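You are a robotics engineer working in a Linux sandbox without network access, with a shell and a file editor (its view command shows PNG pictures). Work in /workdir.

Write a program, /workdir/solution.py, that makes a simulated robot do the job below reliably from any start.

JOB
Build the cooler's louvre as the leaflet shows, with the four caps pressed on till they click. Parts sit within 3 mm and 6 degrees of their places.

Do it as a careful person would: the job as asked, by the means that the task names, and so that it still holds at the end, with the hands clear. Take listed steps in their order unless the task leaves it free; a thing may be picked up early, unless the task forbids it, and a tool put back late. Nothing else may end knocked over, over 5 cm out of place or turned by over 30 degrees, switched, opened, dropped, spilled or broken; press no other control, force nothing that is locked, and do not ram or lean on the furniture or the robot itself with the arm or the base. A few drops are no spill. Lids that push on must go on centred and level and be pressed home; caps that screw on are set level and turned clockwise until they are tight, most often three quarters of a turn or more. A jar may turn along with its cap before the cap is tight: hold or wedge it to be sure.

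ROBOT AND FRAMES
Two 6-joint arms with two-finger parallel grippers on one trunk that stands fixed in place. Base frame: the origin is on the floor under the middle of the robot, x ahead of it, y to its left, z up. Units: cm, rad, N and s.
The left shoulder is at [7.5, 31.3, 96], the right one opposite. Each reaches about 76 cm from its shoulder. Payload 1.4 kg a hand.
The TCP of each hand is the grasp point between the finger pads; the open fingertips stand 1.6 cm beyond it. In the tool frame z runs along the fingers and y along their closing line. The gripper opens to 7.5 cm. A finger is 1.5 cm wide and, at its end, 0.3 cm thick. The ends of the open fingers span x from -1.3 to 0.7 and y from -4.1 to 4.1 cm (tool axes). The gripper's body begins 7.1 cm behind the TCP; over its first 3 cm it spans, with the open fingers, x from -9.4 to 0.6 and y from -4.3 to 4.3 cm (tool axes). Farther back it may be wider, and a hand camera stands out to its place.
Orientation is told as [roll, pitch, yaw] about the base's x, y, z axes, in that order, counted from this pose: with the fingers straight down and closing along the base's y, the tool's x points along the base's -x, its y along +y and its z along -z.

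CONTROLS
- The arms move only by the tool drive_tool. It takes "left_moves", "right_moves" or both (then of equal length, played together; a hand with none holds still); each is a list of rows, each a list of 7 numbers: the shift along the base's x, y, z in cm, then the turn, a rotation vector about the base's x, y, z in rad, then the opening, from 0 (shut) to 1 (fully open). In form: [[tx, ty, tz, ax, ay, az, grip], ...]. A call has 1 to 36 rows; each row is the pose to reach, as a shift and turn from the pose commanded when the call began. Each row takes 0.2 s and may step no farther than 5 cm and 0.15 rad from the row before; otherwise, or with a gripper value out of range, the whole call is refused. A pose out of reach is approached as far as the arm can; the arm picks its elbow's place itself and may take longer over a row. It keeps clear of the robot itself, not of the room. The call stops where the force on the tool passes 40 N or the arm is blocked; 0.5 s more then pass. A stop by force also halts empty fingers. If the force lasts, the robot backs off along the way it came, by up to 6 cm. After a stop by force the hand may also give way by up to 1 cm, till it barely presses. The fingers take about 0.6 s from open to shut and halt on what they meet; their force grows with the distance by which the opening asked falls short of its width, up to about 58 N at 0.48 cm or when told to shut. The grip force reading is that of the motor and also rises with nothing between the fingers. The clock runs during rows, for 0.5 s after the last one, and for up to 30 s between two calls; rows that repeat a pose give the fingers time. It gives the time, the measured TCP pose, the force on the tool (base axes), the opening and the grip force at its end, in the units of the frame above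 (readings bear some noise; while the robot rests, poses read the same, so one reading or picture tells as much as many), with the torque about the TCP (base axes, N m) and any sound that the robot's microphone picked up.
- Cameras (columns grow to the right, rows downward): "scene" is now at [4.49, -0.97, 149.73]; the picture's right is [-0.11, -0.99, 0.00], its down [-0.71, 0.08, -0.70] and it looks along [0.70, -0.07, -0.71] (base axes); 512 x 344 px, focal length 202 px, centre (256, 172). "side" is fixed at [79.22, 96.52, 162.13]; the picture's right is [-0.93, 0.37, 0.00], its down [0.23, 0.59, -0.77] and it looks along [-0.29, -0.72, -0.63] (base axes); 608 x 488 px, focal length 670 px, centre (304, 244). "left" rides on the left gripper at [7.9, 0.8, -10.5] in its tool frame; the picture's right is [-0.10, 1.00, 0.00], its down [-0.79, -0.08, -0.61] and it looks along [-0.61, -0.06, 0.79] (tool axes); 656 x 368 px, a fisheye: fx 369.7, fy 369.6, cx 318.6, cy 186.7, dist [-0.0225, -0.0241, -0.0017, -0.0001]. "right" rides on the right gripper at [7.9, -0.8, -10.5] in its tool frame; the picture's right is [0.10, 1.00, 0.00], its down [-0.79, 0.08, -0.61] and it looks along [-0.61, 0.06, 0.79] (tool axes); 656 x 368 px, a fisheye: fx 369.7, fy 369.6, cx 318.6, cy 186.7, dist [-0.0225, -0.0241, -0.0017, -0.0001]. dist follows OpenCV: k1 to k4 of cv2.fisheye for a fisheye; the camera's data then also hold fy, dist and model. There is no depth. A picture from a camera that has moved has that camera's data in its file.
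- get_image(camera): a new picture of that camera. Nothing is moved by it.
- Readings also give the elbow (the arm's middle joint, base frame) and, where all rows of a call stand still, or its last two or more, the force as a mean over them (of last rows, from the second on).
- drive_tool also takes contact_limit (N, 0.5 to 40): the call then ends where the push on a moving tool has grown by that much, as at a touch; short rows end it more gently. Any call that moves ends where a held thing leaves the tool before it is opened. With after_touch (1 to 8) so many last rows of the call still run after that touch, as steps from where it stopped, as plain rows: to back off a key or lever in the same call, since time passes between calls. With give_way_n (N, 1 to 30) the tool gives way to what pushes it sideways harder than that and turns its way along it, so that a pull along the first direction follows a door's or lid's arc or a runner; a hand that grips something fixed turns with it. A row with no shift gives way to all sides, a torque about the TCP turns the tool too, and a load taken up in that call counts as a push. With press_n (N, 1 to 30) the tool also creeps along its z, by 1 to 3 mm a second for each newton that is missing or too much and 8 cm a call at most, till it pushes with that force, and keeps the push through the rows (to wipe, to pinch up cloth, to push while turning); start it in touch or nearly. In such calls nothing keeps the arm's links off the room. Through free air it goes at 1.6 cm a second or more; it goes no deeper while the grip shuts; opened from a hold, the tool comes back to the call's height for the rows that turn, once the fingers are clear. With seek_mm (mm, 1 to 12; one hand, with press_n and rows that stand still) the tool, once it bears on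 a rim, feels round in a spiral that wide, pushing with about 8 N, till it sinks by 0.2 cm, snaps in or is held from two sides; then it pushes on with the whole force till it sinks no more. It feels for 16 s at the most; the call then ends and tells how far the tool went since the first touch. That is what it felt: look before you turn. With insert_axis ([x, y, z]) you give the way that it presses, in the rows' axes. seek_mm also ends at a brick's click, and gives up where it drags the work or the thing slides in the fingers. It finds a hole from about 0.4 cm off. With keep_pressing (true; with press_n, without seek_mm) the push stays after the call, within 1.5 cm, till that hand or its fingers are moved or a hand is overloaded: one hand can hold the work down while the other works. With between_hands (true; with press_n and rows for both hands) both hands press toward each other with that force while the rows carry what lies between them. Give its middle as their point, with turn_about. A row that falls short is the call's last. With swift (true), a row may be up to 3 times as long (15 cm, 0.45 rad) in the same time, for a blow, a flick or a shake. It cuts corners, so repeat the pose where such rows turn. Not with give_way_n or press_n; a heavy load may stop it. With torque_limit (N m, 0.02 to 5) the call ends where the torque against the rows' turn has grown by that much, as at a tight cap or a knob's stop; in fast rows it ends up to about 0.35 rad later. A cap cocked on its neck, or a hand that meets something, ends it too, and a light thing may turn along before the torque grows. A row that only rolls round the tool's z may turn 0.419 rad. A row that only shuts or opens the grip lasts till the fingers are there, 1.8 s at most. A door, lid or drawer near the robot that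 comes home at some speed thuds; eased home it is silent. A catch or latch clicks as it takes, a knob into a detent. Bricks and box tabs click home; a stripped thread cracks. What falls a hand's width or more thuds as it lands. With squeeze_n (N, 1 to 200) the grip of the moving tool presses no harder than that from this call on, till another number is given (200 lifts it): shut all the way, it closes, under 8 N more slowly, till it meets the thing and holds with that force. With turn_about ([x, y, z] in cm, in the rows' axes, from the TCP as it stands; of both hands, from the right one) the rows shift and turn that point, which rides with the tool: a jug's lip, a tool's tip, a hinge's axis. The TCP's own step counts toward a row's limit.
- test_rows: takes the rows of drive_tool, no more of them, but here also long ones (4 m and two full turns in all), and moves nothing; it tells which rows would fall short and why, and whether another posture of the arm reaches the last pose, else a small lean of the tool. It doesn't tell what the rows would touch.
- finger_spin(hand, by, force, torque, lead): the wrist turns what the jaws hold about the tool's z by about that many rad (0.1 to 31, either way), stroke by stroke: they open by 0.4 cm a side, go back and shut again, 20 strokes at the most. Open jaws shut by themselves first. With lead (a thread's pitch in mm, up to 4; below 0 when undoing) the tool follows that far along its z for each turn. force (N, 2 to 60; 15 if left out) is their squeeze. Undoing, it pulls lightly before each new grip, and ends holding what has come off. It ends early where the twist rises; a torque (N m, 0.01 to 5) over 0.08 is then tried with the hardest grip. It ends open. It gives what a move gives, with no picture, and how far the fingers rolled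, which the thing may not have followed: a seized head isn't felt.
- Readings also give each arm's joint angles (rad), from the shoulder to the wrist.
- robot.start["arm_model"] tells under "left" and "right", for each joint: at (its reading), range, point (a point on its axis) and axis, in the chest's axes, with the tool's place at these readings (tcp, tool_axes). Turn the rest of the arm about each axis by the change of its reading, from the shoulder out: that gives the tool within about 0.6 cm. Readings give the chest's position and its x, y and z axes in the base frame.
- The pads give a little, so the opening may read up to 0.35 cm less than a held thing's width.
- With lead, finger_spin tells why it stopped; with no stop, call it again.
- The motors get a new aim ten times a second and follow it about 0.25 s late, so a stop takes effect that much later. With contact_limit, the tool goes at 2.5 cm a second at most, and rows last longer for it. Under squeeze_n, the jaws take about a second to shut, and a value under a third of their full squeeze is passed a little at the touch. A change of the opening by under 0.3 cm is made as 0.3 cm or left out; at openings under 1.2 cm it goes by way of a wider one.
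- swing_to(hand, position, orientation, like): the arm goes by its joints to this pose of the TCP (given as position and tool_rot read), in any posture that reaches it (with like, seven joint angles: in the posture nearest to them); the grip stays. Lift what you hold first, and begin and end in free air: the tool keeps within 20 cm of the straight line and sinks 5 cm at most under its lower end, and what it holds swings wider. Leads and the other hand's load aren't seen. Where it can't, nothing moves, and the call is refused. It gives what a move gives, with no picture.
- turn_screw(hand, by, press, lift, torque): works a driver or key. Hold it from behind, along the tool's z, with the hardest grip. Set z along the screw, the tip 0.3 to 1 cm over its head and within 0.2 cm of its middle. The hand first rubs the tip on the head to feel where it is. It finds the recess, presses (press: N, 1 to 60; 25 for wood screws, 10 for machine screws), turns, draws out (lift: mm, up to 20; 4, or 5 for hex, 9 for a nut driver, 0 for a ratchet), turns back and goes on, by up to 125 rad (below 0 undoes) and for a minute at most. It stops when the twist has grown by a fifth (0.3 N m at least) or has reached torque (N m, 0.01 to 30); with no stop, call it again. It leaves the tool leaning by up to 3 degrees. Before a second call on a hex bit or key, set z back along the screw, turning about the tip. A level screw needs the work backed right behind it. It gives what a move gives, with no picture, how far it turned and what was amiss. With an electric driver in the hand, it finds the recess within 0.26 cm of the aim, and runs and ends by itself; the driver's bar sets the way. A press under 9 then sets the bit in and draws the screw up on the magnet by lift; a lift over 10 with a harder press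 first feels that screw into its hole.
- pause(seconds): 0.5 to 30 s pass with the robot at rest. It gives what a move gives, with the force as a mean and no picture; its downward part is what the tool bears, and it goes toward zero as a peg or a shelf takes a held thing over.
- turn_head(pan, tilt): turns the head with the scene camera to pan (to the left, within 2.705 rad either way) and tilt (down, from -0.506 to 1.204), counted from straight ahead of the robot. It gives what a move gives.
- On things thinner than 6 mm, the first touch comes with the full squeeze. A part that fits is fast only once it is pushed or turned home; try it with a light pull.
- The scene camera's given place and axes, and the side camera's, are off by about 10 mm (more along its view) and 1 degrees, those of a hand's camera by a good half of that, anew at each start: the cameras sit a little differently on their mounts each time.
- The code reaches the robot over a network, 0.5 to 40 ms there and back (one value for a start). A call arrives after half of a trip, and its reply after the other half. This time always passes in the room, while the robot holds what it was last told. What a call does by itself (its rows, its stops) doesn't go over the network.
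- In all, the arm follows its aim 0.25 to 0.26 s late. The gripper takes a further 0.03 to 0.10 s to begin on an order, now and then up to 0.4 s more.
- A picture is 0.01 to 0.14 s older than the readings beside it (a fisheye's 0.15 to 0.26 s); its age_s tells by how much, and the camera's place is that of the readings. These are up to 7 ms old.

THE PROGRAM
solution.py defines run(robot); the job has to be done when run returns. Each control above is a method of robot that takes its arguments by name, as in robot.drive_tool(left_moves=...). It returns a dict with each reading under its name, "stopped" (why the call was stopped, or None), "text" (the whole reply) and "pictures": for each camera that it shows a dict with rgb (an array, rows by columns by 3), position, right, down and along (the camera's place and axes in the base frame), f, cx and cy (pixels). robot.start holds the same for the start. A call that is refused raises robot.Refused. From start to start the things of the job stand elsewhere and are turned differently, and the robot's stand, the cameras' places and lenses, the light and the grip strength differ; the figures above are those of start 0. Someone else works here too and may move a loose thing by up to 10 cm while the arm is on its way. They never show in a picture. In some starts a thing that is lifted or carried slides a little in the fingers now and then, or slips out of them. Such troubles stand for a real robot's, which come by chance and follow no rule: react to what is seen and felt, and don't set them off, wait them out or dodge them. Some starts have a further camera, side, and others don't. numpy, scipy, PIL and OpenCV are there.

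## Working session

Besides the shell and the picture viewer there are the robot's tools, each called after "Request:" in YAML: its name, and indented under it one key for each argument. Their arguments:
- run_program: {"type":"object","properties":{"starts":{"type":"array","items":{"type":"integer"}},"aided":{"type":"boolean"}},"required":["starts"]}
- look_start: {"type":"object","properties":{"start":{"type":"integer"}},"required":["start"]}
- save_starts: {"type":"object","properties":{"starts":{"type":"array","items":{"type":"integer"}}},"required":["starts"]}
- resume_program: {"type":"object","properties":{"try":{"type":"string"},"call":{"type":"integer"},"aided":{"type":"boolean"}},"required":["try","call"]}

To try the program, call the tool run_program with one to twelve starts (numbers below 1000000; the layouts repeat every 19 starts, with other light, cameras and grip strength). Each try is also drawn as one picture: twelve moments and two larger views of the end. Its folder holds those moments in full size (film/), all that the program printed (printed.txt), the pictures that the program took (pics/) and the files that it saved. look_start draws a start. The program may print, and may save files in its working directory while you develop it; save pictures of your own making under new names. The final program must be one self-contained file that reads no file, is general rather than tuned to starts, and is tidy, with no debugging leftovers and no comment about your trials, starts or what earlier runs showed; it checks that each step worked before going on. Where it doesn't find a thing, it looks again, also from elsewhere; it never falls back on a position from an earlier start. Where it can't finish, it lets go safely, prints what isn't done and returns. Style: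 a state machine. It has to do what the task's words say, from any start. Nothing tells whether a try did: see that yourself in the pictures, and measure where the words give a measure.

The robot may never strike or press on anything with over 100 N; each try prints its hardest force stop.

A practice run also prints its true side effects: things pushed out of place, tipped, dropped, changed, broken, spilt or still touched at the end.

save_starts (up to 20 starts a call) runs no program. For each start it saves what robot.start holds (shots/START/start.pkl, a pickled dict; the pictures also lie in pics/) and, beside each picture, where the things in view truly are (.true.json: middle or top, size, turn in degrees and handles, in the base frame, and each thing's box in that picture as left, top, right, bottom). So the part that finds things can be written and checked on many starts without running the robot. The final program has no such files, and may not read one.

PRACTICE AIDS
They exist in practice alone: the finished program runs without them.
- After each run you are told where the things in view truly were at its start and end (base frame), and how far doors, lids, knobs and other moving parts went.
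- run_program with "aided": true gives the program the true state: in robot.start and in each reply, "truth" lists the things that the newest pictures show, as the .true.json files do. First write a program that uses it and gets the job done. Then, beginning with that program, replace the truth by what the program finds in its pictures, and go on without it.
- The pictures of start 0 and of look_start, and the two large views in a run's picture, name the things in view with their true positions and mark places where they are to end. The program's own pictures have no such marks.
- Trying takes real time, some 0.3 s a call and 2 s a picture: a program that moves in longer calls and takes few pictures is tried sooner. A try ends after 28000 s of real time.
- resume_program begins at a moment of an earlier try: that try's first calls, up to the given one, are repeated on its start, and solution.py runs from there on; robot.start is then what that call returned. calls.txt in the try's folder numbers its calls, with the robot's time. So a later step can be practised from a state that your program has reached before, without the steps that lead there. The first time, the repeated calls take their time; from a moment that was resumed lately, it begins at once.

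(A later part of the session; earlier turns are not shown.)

```bash
cd /workdir; cat src/d_fit.py src/e_kin.py src/f_parts.py
```

```text
# ---------------------------------------------------------------- fitting models to pictures

class Sight:
    """A shape at a pose in a picture's camera axes; one that is not used only hides the others."""

    def __init__(self, picture, shape, T, used=True, margin=-0.015, colour=None):
        self.picture, self.shape, self.T = picture, shape, T
        self.used, self.margin, self.colour = used, margin, colour

    def hides(self, points, margin=None):
        back = inv(self.T)
        return self.shape.hides(back[:3, 3], apply(back, points), self.margin if margin is None else margin)

    def in_view(self, points, sights):
        """Which of the points (shape's axes) lie in the picture, with no other shape before them."""
        seen = apply(self.T, points)
        free = (seen[:, 2] > 1) & self.picture.inside(self.picture.project(seen))
        for other in sights:
            if other.picture is self.picture and other is not self and free.any():
                free[free] = ~other.hides(seen[free])
        return free

    def outline(self, sights, most=700):
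        """The visible edge points (shape's axes) and their normals in the picture."""
        picture = self.picture
        points, tangents = self.shape.edges(inv(self.T)[:3, 3])
        seen = apply(self.T, points)
        pixels = picture.project(seen)
        way = picture.project(apply(self.T, points + 0.05 * tangents)) - pixels
        size = 0.05 * picture.focal[0] / np.linalg.norm(seen, axis=1)
        index = np.nonzero((seen[:, 2] > 1) & picture.inside(pixels) & (np.linalg.norm(way, axis=1) > 0.15 * size))[0]
        index = index[::max(1, len(index) // (4 * most))]
        if len(index):
            index = index[~self.hides(seen[index], -0.015)]
        index = index[self.in_view(points[index], sights)]
        normals = unit(way[index, ::-1] * [1, -1])
        if len(index) > 1:
            i, j = cKDTree(pixels[index]).query_pairs(3.0, output_type="ndarray").T
            apart = np.abs(((pixels[index[i]] - pixels[index[j]]) * normals[i]).sum(1))
            twin = (np.abs((normals[i] * normals[j]).sum(1)) > 0.85) & (apart > 0.8) & (apart < 2.0)
            single = ~np.isin(np.arange(len(index)), np.r_[i[twin], j[twin]])
            if single.mean() > 0.3:
                index, normals = index[single], normals[single]
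        keep = np.unique(np.linspace(0, len(index) - 1, min(most, len(index))).astype(int))
        return points[index[keep]], normals[keep]

    def pixels(self, points):
        return self.picture.project(apply(self.T, points))


def search(scene, start, offsets, blur, most=120):
    """How well scene(start + offset) lies on its pictures, for each offset; shifts are taken as linear."""
    sights = scene(start)
    moved = [scene(start + 1e-3 * e) if offsets[:, k].any() else sights for k, e in enumerate(np.eye(len(start)))]
    offsets = offsets.astype(np.float32)

    def cells(n, points):
        picture, seen = sights[n].picture, apply(sights[n].T, points)
        rates = np.array([(apply(m[n].T, points) - seen) / 1e-3 for m in moved], np.float32)
        pixels = picture.project(seen.astype(np.float32) + np.tensordot(offsets, rates, 1))
        u, v = np.moveaxis(np.clip(pixels + 0.5, 0, picture.size - 1).astype(np.int32), -1, 0)
        return v, u, picture.inside(pixels, 1)

    total, count = np.zeros(len(offsets)), 0
    for n, sight in enumerate(sights):
        points, normals = sight.outline(sights, most) if sight.used else ((), ())
        if len(points) < 4:
            continue
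        v, u, inside = cells(n, points)
        direction = np.round(np.arctan2(normals[:, 1], normals[:, 0]) * 8 / np.pi).astype(int) % 8
        score = np.where(inside, sight.picture.response(blur)[direction, v, u], 0.2).mean(1)
        core = sight.shape.core[sight.in_view(sight.shape.core, sights)][:most] if sight.colour else ()
        if len(core):
            v, u, inside = cells(n, core)
            score += 0.4 * np.where(inside, sight.picture.likeness(sight.colour)[v, u], 0.5).mean(1)
        total += len(points) * score
        count += len(points)
    return total / max(count, 1)


def home_in(scene, start, sigma, tries=4000):
    """The numbers, within a few sigma of start, at which the scene lies best on its pictures."""
    random = np.random.default_rng(0)
    x = start
    for scale, blur, count in ((1.2, 3.0, tries), (0.4, 1.5, tries // 3), (0.15, 0.8, tries // 5)):
        offsets = random.standard_normal((count, len(x))) * sigma * scale
        offsets[0] = 0
        strain = (((x + offsets - start) / np.maximum(sigma, 1e-6)) ** 2).sum(1)
        x = x + offsets[np.argmax(search(scene, x, offsets, blur) - 0.002 * strain)]
    return x


class Fit:
    """Adjusts the numbers x of scene(x) till its shapes lie on the edges of their pictures.

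    Beforehand x is zero, give or take sigma. Afterwards `match` tells for each sight the share
    of its edge points that lie on an edge, and `count` how many there are."""

    def __init__(self, scene, sigma, start=None, reaches=(4, 3, 2, 2, 1.5)):
        sigma = np.asarray(sigma, float)
        x = np.zeros(len(sigma)) if start is None else np.array(start, float)
        outlines = None
        for stage, reach in enumerate(reaches):
            sights = scene(x)
            if stage % 2 == 0:
                outlines = {n: s.outline(sights) for n, s in enumerate(sights) if s.used}
            moved = [scene(x + 1e-4 * e) for e in np.eye(len(x))]
            self.match, self.count = np.zeros(len(sights)), np.zeros(len(sights), int)
            rows, misses, weights = [np.zeros((0, len(x)))], [[]], [[]]
            for n, (points, normals) in outlines.items():
                if len(points) < 4:
                    continue
                pixels = sights[n].pixels(points)
                miss, weight = sights[n].picture.find_edges(pixels, normals, max(reach, 2.0))
                rates = [((m[n].pixels(points) - pixels) * normals).sum(1) / 1e-4 for m in moved]
                self.match[n], self.count[n] = np.mean(weight * (np.abs(miss) < 1.0)), len(points)
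                rows.append(np.array(rates).T)
                misses.append(miss)
                weights.append(weight / (1 + len(points) / 40))
            rows, misses, weights = np.vstack(rows), np.hstack(misses), np.hstack(weights)
            step = np.zeros(len(x))
            for _ in range(5):
                trust = weights / (1 + ((misses - rows @ step) / (0.35 * reach)) ** 2) ** 2 / 0.4 ** 2
                self.information = rows.T @ (trust[:, None] * rows) + np.diag(sigma ** -2.0)
                step = np.linalg.solve(self.information, rows.T @ (trust * misses) - x / sigma ** 2)
            x = x + step
        self.x, self.sights = x, scene(x)
        self.covariance = np.linalg.inv(self.information)
        self.quality = self.match @ self.count / max(self.count.sum(), 1)


# ---------------------------------------------------------------- kinematics of an arm

BASES = {"left": np.array([6.0, 30.0, 96.0]), "right": np.array([6.0, -30.0, 96.0])}
SHOULDER, UPPER, FORE, LINK = 2.0, 26.4, np.hypot(24.5, 6.0), 7.4
WRIST_TO_TCP = np.array([4.4, 0.0, 16.63])
# Joints: heading, shoulder, elbow (0 is straight), wrist pitch, wrist yaw, roll.
LOWEST = np.array([-2.5, -1.536, 0.0, -1.296, -1.536, -2.059])
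HIGHEST = np.array([2.5, 2.059, 2.8, 1.776, 1.536, 2.059])


def about(axis, angles):
    """Rotations about a coordinate axis, one for each angle."""
    i, j = (axis + 1) % 3, (axis + 2) % 3
    rot = np.zeros(np.shape(angles) + (3, 3))
    rot[..., axis, axis] = 1
    rot[..., i, i] = rot[..., j, j] = np.cos(angles)
    rot[..., j, i] = np.sin(angles)
    rot[..., i, j] = -rot[..., j, i]
    return rot


def poses(positions, rots):
    T = np.zeros(np.shape(rots)[:-2] + (4, 4))
    T[..., :3, :3], T[..., :3, 3], T[..., 3, 3] = rots, positions, 1
    return T


def skeleton(side, joints):
    """The places of shoulder, elbow and the two wrist joints."""
    slopes = np.cumsum(joints[..., 1:4], -1)
    lengths = np.array([UPPER, FORE, LINK])
    out, up = (np.insert(np.cumsum(lengths * f(slopes), -1), 0, 0, -1) for f in (np.sin, np.cos))
    heading = joints[..., :1]
    return BASES[side] + np.stack([(out + SHOULDER) * np.cos(heading), (out + SHOULDER) * np.sin(heading), up], -1)


def forward(side, joints):
    q = np.moveaxis(joints, -1, 0)
    rots = about(2, q[0]) @ about(1, q[1] + q[2] + q[3] - np.pi) @ about(0, q[4]) @ about(2, q[5]) @ DOWN
    return poses(skeleton(side, joints)[..., 3, :] + rots @ WRIST_TO_TCP, rots)


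def inverse(side, T):
    """The joints for tool poses, and the arm's reach to spare in cm (negative out of reach)."""
    wrist = T[..., :3, 3] - T[..., :3, :3] @ WRIST_TO_TCP - BASES[side]
    heading = np.arctan2(wrist[..., 1], wrist[..., 0])
    M = about(2, -heading) @ T[..., :3, :3] @ DOWN
    pitch = np.arctan2(M[..., 0, 2], M[..., 2, 2])
    out = np.hypot(wrist[..., 0], wrist[..., 1]) - SHOULDER + LINK * np.sin(pitch)
    up = wrist[..., 2] + LINK * np.cos(pitch)
    distance = np.hypot(out, up)
    elbow = np.arccos(np.clip((distance ** 2 - UPPER ** 2 - FORE ** 2) / (2 * UPPER * FORE), -1, 1))
    shoulder = np.arctan2(out, up) - np.arctan2(FORE * np.sin(elbow), UPPER + FORE * np.cos(elbow))
    joints = np.stack([heading, shoulder, elbow, pitch + np.pi - shoulder - elbow,
                       -np.arcsin(np.clip(M[..., 1, 2], -1, 1)), np.arctan2(M[..., 1, 0], M[..., 1, 1])], -1)
    return joints, UPPER + FORE - distance


def jacobian(side, joints):
    """Shift (cm) and turn of the tool in the base's axes per radian of each joint, a row a joint."""
    T = forward(side, joints)
    return np.array([change(T, moved) / 1e-5 for moved in forward(side, joints + 1e-5 * np.eye(6))])


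# ---------------------------------------------------------------- the parts (cm, each from the middle of its foot)

SIDES = (1, -1)
SLOTS = (np.arange(8) - 3.5) * 2.8      # the vanes' places along the frame
RAIL, RAIL_TOP = 7.5, 3.9               # the rails' middle lines, across the frame, and their height
POST, POST_TOP = 12.2, 6.1              # the posts' places along the rails, and their height
BOARD = 0.6                             # the jig's board under the frame
TABLE_GUESS = 74.0                      # where the search for the frame begins
HALF_TURN = level((0, 0, 0), np.pi)


class Kind:
    """A sort of thing: shape and colour for pictures, boxes to keep clear of, and its foot's height at rest."""

    def __init__(self, name, shape, colour, boxes, foot):
        self.name, self.shape, self.colour, self.foot = name, shape, colour, foot
        boxes = np.sort(np.array(boxes, float), axis=1)
        self.middles, self.halves = boxes.mean(1), (boxes[:, 1] - boxes[:, 0]) / 2
        self.hull = box(boxes[:, 0].min(0), boxes[:, 1].max(0))
        self.sight_points = grid(*(np.linspace(a, b, 7 if b - a > 6 else 2) for a, b in zip(*self.hull[[0, -1]])))
        self.skin = np.vstack([grid(*(np.linspace(a, b, int((b - a) / 2.5) + 2) for a, b in zip(*ends)))
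                               for ends in boxes])

    def distance(self, points):
        out = np.abs(points[:, None] - self.middles) - self.halves
        return (np.linalg.norm(np.maximum(out, 0), axis=2) + np.minimum(out.max(2), 0)).min(1)


def frame_kind():
    blocks, rods = [], []
    boxes = [((-15.0, -9.8, -BOARD), (15.0, 9.8, 0.0))]
    for s in SIDES:
        blocks.append(box((-13.4, s * 6.8, 0), (13.4, s * 8.2, 3.1)))
        for a, b in zip(np.r_[-13.4, SLOTS + 0.31], np.r_[SLOTS - 0.31, 13.4]):
            first = [(a, RAIL_TOP)] if a == -13.4 else [(a, RAIL_TOP - 0.2), (a + 0.2, RAIL_TOP)]
            last = [(b, RAIL_TOP)] if b == 13.4 else [(b, RAIL_TOP - 0.2), (b - 0.2, RAIL_TOP)]
            blocks.append(prism([(a, 3.1), (b, 3.1)] + first + last, 1, s * 6.8, s * 8.2))
        blocks.append(box((s * 12.4, -6.8, 0), (s * 13.4, 6.8, 3.5)))
        rods += [((t * POST, s * RAIL, RAIL_TOP), (t * POST, s * RAIL, POST_TOP - 0.12), 0.275) for t in SIDES]
        boxes += [((-13.4, s * 6.8, 0), (13.4, s * 8.2, RAIL_TOP)), ((s * 12.4, -8.2, 0), (s * 13.4, 8.2, 3.5)),
                  ((-15.0, s * 8.2, 0), (15.0, s * 9.8, 1.1)), ((s * 13.4, -9.8, 0), (s * 15.0, 9.8, 1.1))]
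        boxes += [((t * POST - 0.3, s * RAIL - 0.3, 0), (t * POST + 0.3, s * RAIL + 0.3, POST_TOP)) for t in SIDES]
    return Kind("frame", Shape(blocks, rods, pitch=0.25), "grey", boxes, BOARD)


def vane_kind():
    blocks = [box((-0.15, -6.62, 0), (0.15, 6.62, 1.8))]
    blocks += [prism([(s * 0.7, 1.8), (s * 6.62, 1.8), (s * 6.62, 3.4), (s * 0.9, 3.4), (s * 0.7, 3.2)], 0, -0.15, 0.15)
               for s in SIDES]
    rods = [((0, s * 6.62, 2.6), (0, s * 8.1, 2.6), 0.27) for s in SIDES]
    boxes = [((-0.15, -6.6, 0), (0.15, 6.6, 3.4)), ((-0.25, -8.1, 2.35), (0.25, 8.1, 2.85))]
    return Kind("vane", Shape(blocks, rods, pitch=0.15), "cream", boxes, 0.6)


def link_kind():
    body, knob = ((-10.8, -0.6, 0), (10.8, 0.6, 2.0)), ((-0.95, -0.55, 2.0), (0.95, 0.55, 4.2))
    blocks = [box((-10.8, -0.6, 0.8), body[1]), box(*knob)]
    blocks += [box((a, -0.6, 0), (b, 0.6, 0.8)) for a, b in zip(np.r_[-10.8, SLOTS + 0.2], np.r_[SLOTS - 0.2, 10.8])]
    return Kind("link bar", Shape(blocks), "orange", [body, knob], 0.0)


def strip_kind():
    body = (-13.0, -0.7, 0), (13.0, 0.7, 1.0)
    shape = Shape([box(*body)], rings=[((s * POST, 0, 1.0), EZ, 0.32) for s in SIDES], pitch=0.12)
    shape.core = grid(span(12, 1.0), [0.0], [0.5])
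    return Kind("keeper strip", shape, "blue", [body], 1.2)


FRAME, VANE, LINK_BAR, STRIP = frame_kind(), vane_kind(), link_kind(), strip_kind()
CAP = Kind("cap", Shape([], [((0, 0, 0), (0, 0, 1.6), 0.8)], pitch=0.1), "black",
           [((-0.75, -0.75, 0), (0.75, 0.75, 1.6))], 0.0)
STAND = Kind("vane stand", None, None, [((-11.5, -5.0, 0), (11.5, 5.0, 1.5))], 0.0)
REST = Kind("strip rest", None, None,
            [((s * 6.5, -4.5, 0), (s * 7.5, 4.5, 1.2)) for s in SIDES] + [((-7, -0.5, 0), (7, 0.5, 1.2))], 0.0)


# ---------------------------------------------------------------- the gripper (tool axes)

FULL = 7.5                              # the widest opening
# A finger's cross-sections: z, how far it reaches back along x, and its thickness.
FINGER = np.array([(1.6, -0.6, 0.15), (1.3, -1.3, 0.2), (-1.04, -2.94, 0.62), (-5.13, -5.8, 2.32), (-6.0, -6.4, 2.32)])
FRONT = 0.68
FINGER_SHAPES = [Shape([np.vstack([box((back, 0, z), (FRONT, s * thick, z)) for z, back, thick in sections])
                        for sections in (FINGER[:3], FINGER[2:])], pitch=9) for s in SIDES]
CARRIAGE_SHAPE = Shape([box((-9.4, -6.2, -9.0), (0.75, 6.2, -5.9))], pitch=9)
BODY_SHAPE = Shape([], [((-4.4, 0, -8.0), (-4.4, 0, -22.0), 4.2), ((0, 0, -12.0), (9.0, 0, -10.5), 1.3)], pitch=9)


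def finger_edges(width):
    """The edges of the fingers that their own camera sees plainly."""
    lines = [((FRONT, 0.2, 1.28), (FRONT, 0.58, -0.83), 16), ((FRONT, 0.72, -1.286), (FRONT, 2.066, -4.516), 24),
             ((FRONT, 0.045, 1.6), (FRONT, 0.1, 1.6), 2)]
    if width > 3:
        lines.append(((-1.7, 0.006, 0.76), (-4.783, 0.048, -3.72), 24))
    return Wire([((a + EY * width / 2) * [1, s, 1], (b + EY * width / 2) * [1, s, 1], n)
                 for a, b, n in lines for s in SIDES])
```

```bash
cd /workdir; cat src/g_hand.py src/h_world.py
```

```text
# ---------------------------------------------------------------- an arm with its gripper and camera

RUN_UP = np.array([0.022, 0.03, 0.024, -0.034, -0.034, 0.026])       # more than friction and backlash take up
# A way's last rows: the share of the run-up still to go, and the share of the descent made.
ENDING = np.array([[1, 1, 0.65, 0.35, 0.15, 0.04, 0, 0, 0, 0, 0, 0], [0, 0, 0, 0, 0.1, 0.25, 0.45, 0.65, 0.8, 0.92, 1, 1]])
STIFFNESS = np.array([80.0, 80.0, 80.0, 15.0, 15.0, 15.0])           # N m per radian


class ArmModel:
    """How the true arms depart from their readings, learnt from sightings of the frame.

    For each arm: six joint offsets, two sags and a shift; for both: the trunk's shift and turn."""

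    MEAN = [0, 0.003, -0.015, 0.02, 0, 0, 0.008, 0.003, 0, 0, 0]
    SIGMA = [0.015, 0.012, 0.02, 0.03, 0.03, 0.06, 0.008, 0.01, 0.25, 0.25, 0.25]
    PLAY = np.array([0.15, 0.15, 0.15, 0.008, 0.008, 0.008])         # what the model leaves over

    def __init__(self):
        self.x = np.r_[self.MEAN, self.MEAN, np.zeros(4)]
        self.doubt = np.diag(np.r_[self.SIGMA, self.SIGMA, 4, 4, 2, 0.06] ** 2)

    @staticmethod
    def _terms(side, joints, x):
        own = x[:11] if side == "left" else x[11:22]
        lean = np.sin(np.cumsum(joints[..., 1:4], -1))
        offsets = own[:6] + 0 * joints
        offsets[..., 1] += own[6] * (lean @ [1.0, 0.7, 0.2] - 1.2)
        offsets[..., 3] += own[7] * lean[..., 2]
        return offsets, level(x[22:25] + own[8:], x[25])

    def pose_at(self, side, joints, x=None):
        """The tool's true poses for these readings of the joints."""
        offsets, trunk = self._terms(side, joints, self.x if x is None else x)
        return trunk @ forward(side, joints + offsets)

    def bones(self, side, joints):
        offsets, trunk = self._terms(side, joints, self.x)
        return apply(trunk, skeleton(side, joints + offsets))

    def joints_for(self, side, T):
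        """The joints' readings for true poses, and the room to spare in cm (negative out of reach)."""
        joints, spare = inverse(side, inv(self._terms(side, np.zeros(6), self.x)[1]) @ T)
        joints = joints - self._terms(side, joints, self.x)[0]
        room = np.minimum(joints - LOWEST, HIGHEST - joints)[..., [0, 1, 3, 4, 5]].min(-1)
        return joints, np.minimum(spare, 25 * (room - 0.04))

    def learn(self, side, joints, T, covariance):
        """Takes in that the tool truly stood at T at these readings."""
        x = self.x
        for _ in range(2):
            back = inv(self.pose_at(side, joints, x))
            rates = np.array([step_of(back @ self.pose_at(side, joints, x + 1e-5 * e)) for e in np.eye(len(x))]).T / 1e-5
            spread = rates @ self.doubt @ rates.T + covariance + np.diag(self.PLAY ** 2)
            gain = self.doubt @ rates.T @ np.linalg.inv(spread)
            x = self.x + gain @ (step_of(back @ T) + rates @ (x - self.x))
        self.x = x
        self.doubt += np.diag((0.02 * np.r_[self.SIGMA, self.SIGMA, np.zeros(4)]) ** 2) - gain @ rates @ self.doubt


def gripper_sights(picture, T, width):
    """A gripper as things that hide, with T the tool's pose in the camera's axes."""
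    fingers = [Sight(picture, shape, T @ pose(EY * s * width / 2), False, 0.1) for s, shape in zip(SIDES, FINGER_SHAPES)]
    return fingers + [Sight(picture, CARRIAGE_SHAPE, T, False, 0.1)]


class View:
    """A picture with the joints, the tool's pose and the opening that go with it."""

    def __init__(self, hand, data):
        self.hand, self.picture = hand, Picture(data)
        self.joints, self.tool, self.width = hand.joints, hand.T, hand.width
        self._free = None

    @property
    def camera(self):
        return self.tool @ self.hand.mount

    def gripper(self):
        """The camera's own gripper, as things that hide."""
        return gripper_sights(self.picture, inv(self.hand.mount), self.width)

    def free(self, pixels):
        """Whether pixels lie in the picture and beside the gripper."""
        if self._free is None:
            size = self.picture.size
            rays = 30 * self.picture.rays(grid(np.arange(2, size[1], 4), np.arange(2, size[0], 4))[:, ::-1])
            self._free = np.float32(~np.any([s.hides(rays, 0.2) for s in self.gripper()], 0)).reshape(size[::-1] // 4)
        return (self.picture.sample(self._free, (pixels - 2) / 4) > 0.99) & self.picture.inside(pixels)


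class Hand:
    """T is the tool's true pose as best known; aim is the pose that the robot was last told."""

    def __init__(self, robot, side, model):
        self.robot, self.side, self.model = robot, side, model
        self.residual, self.lag = np.eye(4), np.zeros(6)
        self.opening, self.load, self.parked = FULL, None, False
        self.take(robot.start)
        self.aim = self.read
        data = robot.start["pictures"][side]
        axes = Rotation.from_matrix(np.transpose([data["right"], data["down"], data["along"]])).as_matrix()
        self.mount = inv(self.read) @ pose(data["position"], axes)
        self.first_view = View(self, data)

    def take(self, reply):
        def reading(name):
            return np.array(reply[f"{self.side}_{name}"])

        self.reply = reply
        self.read = pose(reading("position"), Rotation.from_euler("xyz", reading("tool_rot")).as_matrix() @ DOWN)
        self.joints = inverse(self.side, self.read)[0]
        self.width = float(reading("width"))
        self.force = reading("mean force" if f"{self.side}_mean force" in reply else "wrist_force")

    # ------------------------------------------------------------ readings against truth

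    def pose_at(self, joints):
        return self.model.pose_at(self.side, joints)

    def joints_for(self, T):
        return self.model.joints_for(self.side, T)

    @property
    def T(self):
        return self.pose_at(self.joints) @ self.residual

    def calibrate(self, views):
        """Finds the camera's place on the hand from the fingers' edges."""
        wires = [finger_edges(view.width) for view in views]

        def scene(x):
            return [Sight(view.picture, wire, inv(self.mount @ nudge(x))) for view, wire in zip(views, wires)]

        x = np.zeros(6)
        for steps, blur in ((((1.6, 0.16), (1.2, 0.12), (2.4, 0.4)), 3.0), (((0.3, 0.05), (0.2, 0.04), (0.6, 0.15)), 0.8)):
            offsets = grid(*(span(*s) for s in steps), [0], [0], [0])
            x = x + offsets[np.argmax(search(scene, x, offsets, blur))]
        fit = Fit(scene, [0.6, 0.6, 1.0, 0.008, 0.008, 0.008], x, reaches=(6, 5, 4, 3, 2, 2))
        if fit.quality > 0.35:
            self.mount = self.mount @ nudge(fit.x)
        return fit.quality

    # ------------------------------------------------------------ pictures

    def view(self):
        return View(self, self.robot.get_image(camera=self.side)["pictures"][self.side])

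    # ------------------------------------------------------------ moving

    def play(self, rows, openings=None, **options):
        """Sends poses as rows; False if the robot stopped short."""
        openings = np.broadcast_to(self.opening if openings is None else openings, len(rows))
        for first in range(0, len(rows), 36):
            part = slice(first, first + 36)
            moves = [[*change(self.aim, T).tolist(), float(w / FULL)] for T, w in zip(rows[part], openings[part])]
            self.take(self.robot.drive_tool(**{f"{self.side}_moves": moves}, **options))
            self.aim, self.opening = rows[part][-1], float(openings[part][-1])
            if self.reply["stopped"] or "out of reach" in self.reply["text"]:
                note("STOP", self.side, self.reply["stopped"], self.reply["text"][:150])  #D
                self.aim = self.read
                return False
        return True

    def _aim_for(self, T):
        """The joints to ask for, so that the tool truly comes to rest at T."""
        read = forward(self.side, self.joints_for(T @ inv(self.residual))[0])
        joints = inverse(self.side, changed(read, self.lag))[0]
        return np.clip(joints, LOWEST + [0, 0, 0.13, 0.01, 0.01, 0.01], HIGHEST - 0.01)

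    def _rows(self, stations, pace):
        """Rows from the present aim through joint stations, easing in and out, pace cm a row at most."""
        stations = np.vstack([inverse(self.side, self.aim)[0], stations])
        dense = np.vstack([np.linspace(a, b, 12, endpoint=False) for a, b in zip(stations, stations[1:])] + [stations[-1]])
        T = forward(self.side, dense)
        steps = np.maximum(np.linalg.norm(np.diff(T[:, :3, 3], axis=0), axis=1),
                           25 * np.linalg.norm(np.diff(T[:, :3, :3], axis=0), axis=(1, 2))) + 1e-6
        way = np.r_[0, np.cumsum(steps)]
        count = int(way[-1] / pace) + 1
        speed = np.minimum(1, (np.minimum(np.arange(count + 2), np.arange(count + 2)[::-1]) + 1) / 2.5)
        marks = np.cumsum(speed) / speed.sum() * way[-1]
        return np.array([np.interp(marks, way, column) for column in dense.T]).T

    def settle(self, T, via=(), opening=None, drop=0.0):
        """Goes to T by way of joint stations, the last `drop` cm straight down. Every joint ends its way in
        the same sense each time, so that friction and backlash leave the same lag, which is allowed for."""
        top, goal = self._aim_for(shifted(T, drop * EZ)), self._aim_for(T)
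        behind, down = ENDING[:, :None if drop else 7]
        ending = np.clip(top - np.outer(behind, RUN_UP) + np.outer(down, goal - top), LOWEST + 0.005, HIGHEST - 0.005)
        done = self.play(forward(self.side, np.vstack([self._rows([*via, ending[0]], 4.0), ending[1:]])), opening)
        if done and np.linalg.norm(self.force) < 4:
            news = change(self.read, self.aim) - self.lag
            self.lag = self.lag + news * (1.0 if np.linalg.norm(news[:3]) > 0.45 else 0.45)
        return done

    def home(self, T, points, tolerance, drop):
        """Settles at T again and again, till the readings put the points (tool axes) close enough."""
        for attempt in range(8):
            self.settle(T, drop=drop)
            miss = np.abs(apply(self.T, points) - apply(T, points)).max(0)
            if miss[:2].max() < tolerance * (1 + attempt / 8) and miss[2] < 0.18:
                break
        note("home", attempt + 1, miss)  #D

    def press(self, force):
        """Asks each joint for as much more as it gives under that downward force (N)."""
        joints = inverse(self.side, self.aim)[0]
        more = jacobian(self.side, self.joints)[:, 2] * -force / 100 / STIFFNESS
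        count = int(abs(force) / 2.5) + 1
        return self.play(forward(self.side, joints + np.outer(np.minimum(np.arange(1, count + 3) / count, 1), more)))

    def slide(self, T, pace=0.5, opening=None):
        """Goes to T in a straight line."""
        start = self.aim
        step = change(start, forward(self.side, self._aim_for(T)))
        count = int(max(np.linalg.norm(step[:3]), 30 * np.linalg.norm(step[3:])) / pace) + 1
        return self.play([changed(start, step * min(1, k / count)) for k in range(1, count + 2)], opening)

    def grip(self, opening, **options):
        return self.play([self.aim] * 2, opening, **options)


# ---------------------------------------------------------------- what is where

CAMERA_SIGMA = np.array([0.3, 0.3, 0.3, 0.012, 0.012, 0.012])
ON_TABLE = np.array([0.4, 0.4, 0.08, 0.006, 0.006, 0.02])
IN_HAND = np.array([0.15, 0.15, 0.15, 0.03, 0.03, 0.03])


class Thing:
    """T is its pose; while a hand holds it, grip is its pose in the tool's axes."""

    def __init__(self, kind, T, place=None):
        self.kind, self._T, self.place = kind, T, place
        self.hand = self.grip = None

    @property
    def T(self):
        return self.hand.T @ self.grip if self.hand else self._T

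    @T.setter
    def T(self, T):
        if self.hand:
            self.grip = inv(self.hand.T) @ T
        self._T = T

    def held_by(self, hand):
        T = self.T
        if self.hand:
            self.hand.load = None
        self.hand = hand
        if hand:
            hand.load = self
        self.T = T


class Observation:
    """Fits the frame and the loose things (thing: sigma) to pictures that were taken together."""

    def __init__(self, world, views, loose, anchored=True, wide=1.0):
        self.world, self.views, self.loose = world, views, list(loose)
        self.shown = [t for t in world.things if t.kind.shape] + [t for t in loose if t not in world.things]
        self.poses = {thing: thing.T for thing in self.shown}
        self.tools = {hand: hand.T for hand in world.hands}
        sigmas = [CAMERA_SIGMA * wide] * len(views) + [np.array(s, float) for s in loose.values()]
        if any(thing.kind is CAP for thing in loose):
            sigmas[len(views):] = [s * [1, 1, 1, 1, 1, 1e-3 if t.kind is CAP else 1] for t, s in loose.items()]
        self.sigma = np.concatenate(sigmas)
        x = np.zeros(len(self.sigma))
        self.anchors = set()
        for n in range(len(views) if anchored and world.frame else 0):
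            x = self._anchor(x, n)
        for n, thing in enumerate(self.loose, len(views)):
            sigma = self._block(n)
            if not (self.anchors or thing.hand):
                sigma[6 * n:6 * n + 6] = np.hypot(sigmas[n], CAMERA_SIGMA * wide)
            x = home_in(lambda y: self.scene(y, {(v, thing) for v in views}), x, sigma)
        used = self.anchors | {(view, thing) for view in views for thing in loose}
        self.fit = Fit(lambda y: self.scene(y, used), self.sigma, x)
        self.x = self.fit.x

    def _block(self, n):
        return self.sigma * (np.arange(len(self.sigma)) // 6 == n)

    def _anchor(self, x, n):
        """Sets one camera by the frame, if enough of the frame shows."""
        used = {(self.views[n], self.world.frame)}
        sights = self.scene(x, used)
        if len(next(s for s in sights if s.used).outline(sights)[0]) < 90:
            return x
        for scale in (1, 3):
            found = home_in(lambda y: self.scene(y, used), x, self._block(n) * scale, 4000 * scale)
            block = np.eye(len(x))[6 * n:6 * n + 6]
            rest = found - block.T @ block @ found
            fit = Fit(lambda y: self.scene(rest + y @ block, used), self.sigma[:6] * scale, block @ found, (5, 4, 3))
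            if fit.quality > 0.42:
                self.anchors |= used
                return rest + fit.x @ block
        return x

    def tool(self, view, x=None):
        n = self.views.index(view)
        return view.tool @ nudge((self.x if x is None else x)[6 * n:6 * n + 6])

    def pose(self, thing, x=None):
        x = self.x if x is None else x
        T = self.poses[thing]
        for view in self.views:
            if thing.hand is view.hand:
                T = self.tool(view, x) @ thing.grip
        if thing in self.loose:
            n = len(self.views) + self.loose.index(thing)
            T = T @ nudge(x[6 * n:6 * n + 6])
        return T

    def scene(self, x, used):
        sights = []
        placed = {thing: self.pose(thing, x) for thing in self.shown}
        tools = {**self.tools, **{view.hand: self.tool(view, x) for view in self.views}}
        for view in self.views:
            back = inv(self.tool(view, x) @ view.hand.mount)
            for thing, T in placed.items():
                colour = thing.kind.colour if thing.kind is not FRAME else None
                sights.append(Sight(view.picture, thing.kind.shape, back @ T, (view, thing) in used, 0.03, colour))
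                sights[-1].key = view, thing
            sights += view.gripper()
            other = self.world.other(view.hand)
            if view.joints is view.hand.joints:
                sights += gripper_sights(view.picture, back @ tools[other], other.width)
                sights.append(Sight(view.picture, BODY_SHAPE, back @ tools[other], False, 0.2))
        return sights

    def seen(self, thing, views=None):
        """The share of a thing's visible edges that were found, and how many edge points are visible."""
        pick = [getattr(s, "key", None) in [(view, thing) for view in views or self.views] for s in self.fit.sights]
        count = self.fit.count[pick].sum()
        return self.fit.match[pick] @ self.fit.count[pick] / max(count, 1), count

    def colour(self, thing, halo=0.0):
        """How well the thing's inside shows its colour; with halo, a ring of that radius about its middle."""
        values = [[]]
        for sight in self.fit.sights:
            if getattr(sight, "key", (0, 0))[1] is thing:
                points = sight.shape.core
                if halo:
                    middle = points.mean(0)
                    points = Shape.circle(middle, inv(sight.T)[:3, 3] - middle, halo, np.arange(24) * np.pi / 12)[0]
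                points = points[sight.in_view(points, self.fit.sights)]
                if len(points):
                    values.append(sight.picture.sample(sight.picture.likeness(thing.kind.colour), sight.pixels(points)))
        values = np.concatenate(values)
        return values.mean() if len(values) else 0.0

    def shows(self, thing):
        """Whether the thing is plainly there where it was fitted."""
        quality, points = self.seen(thing)
        contrast = self.colour(thing) - (2.5 * self.colour(thing, 1.8) if thing.kind is CAP else 0)
        return quality > 0.45 and points > 25 and contrast > 0.4

    def adopt(self, things=None):
        """Takes the fitted poses as the truth about the hands and these things."""
        found = {thing: self.pose(thing) for thing in (self.loose if things is None else things)}
        for n, view in enumerate(self.views):
            hand, T = view.hand, self.tool(view)
            if self.seen(self.world.frame, [view])[1] > 150 and self.seen(self.world.frame, [view])[0] > 0.45:
                hand.model.learn(hand.side, view.joints, T, self.fit.covariance[6 * n:6 * n + 6, 6 * n:6 * n + 6])
            if view.joints is hand.joints:
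                hand.residual = inv(hand.pose_at(hand.joints)) @ T
        for thing, T in found.items():
            thing.T = T


class World:
    def __init__(self, robot):
        model = ArmModel()
        self.hands = [Hand(robot, side, model) for side in ("left", "right")]
        self.things, self.frame, self.bench = [], None, None

    @property
    def table(self):
        return self.frame.T[2, 3] - BOARD

    def all(self, kind):
        return [thing for thing in self.things if thing.kind is kind]

    def other(self, hand):
        return self.hands[hand is self.hands[0]]

    def resting(self, kind, place, yaw):
        return level([place[0], place[1], self.table + kind.foot], yaw)
```

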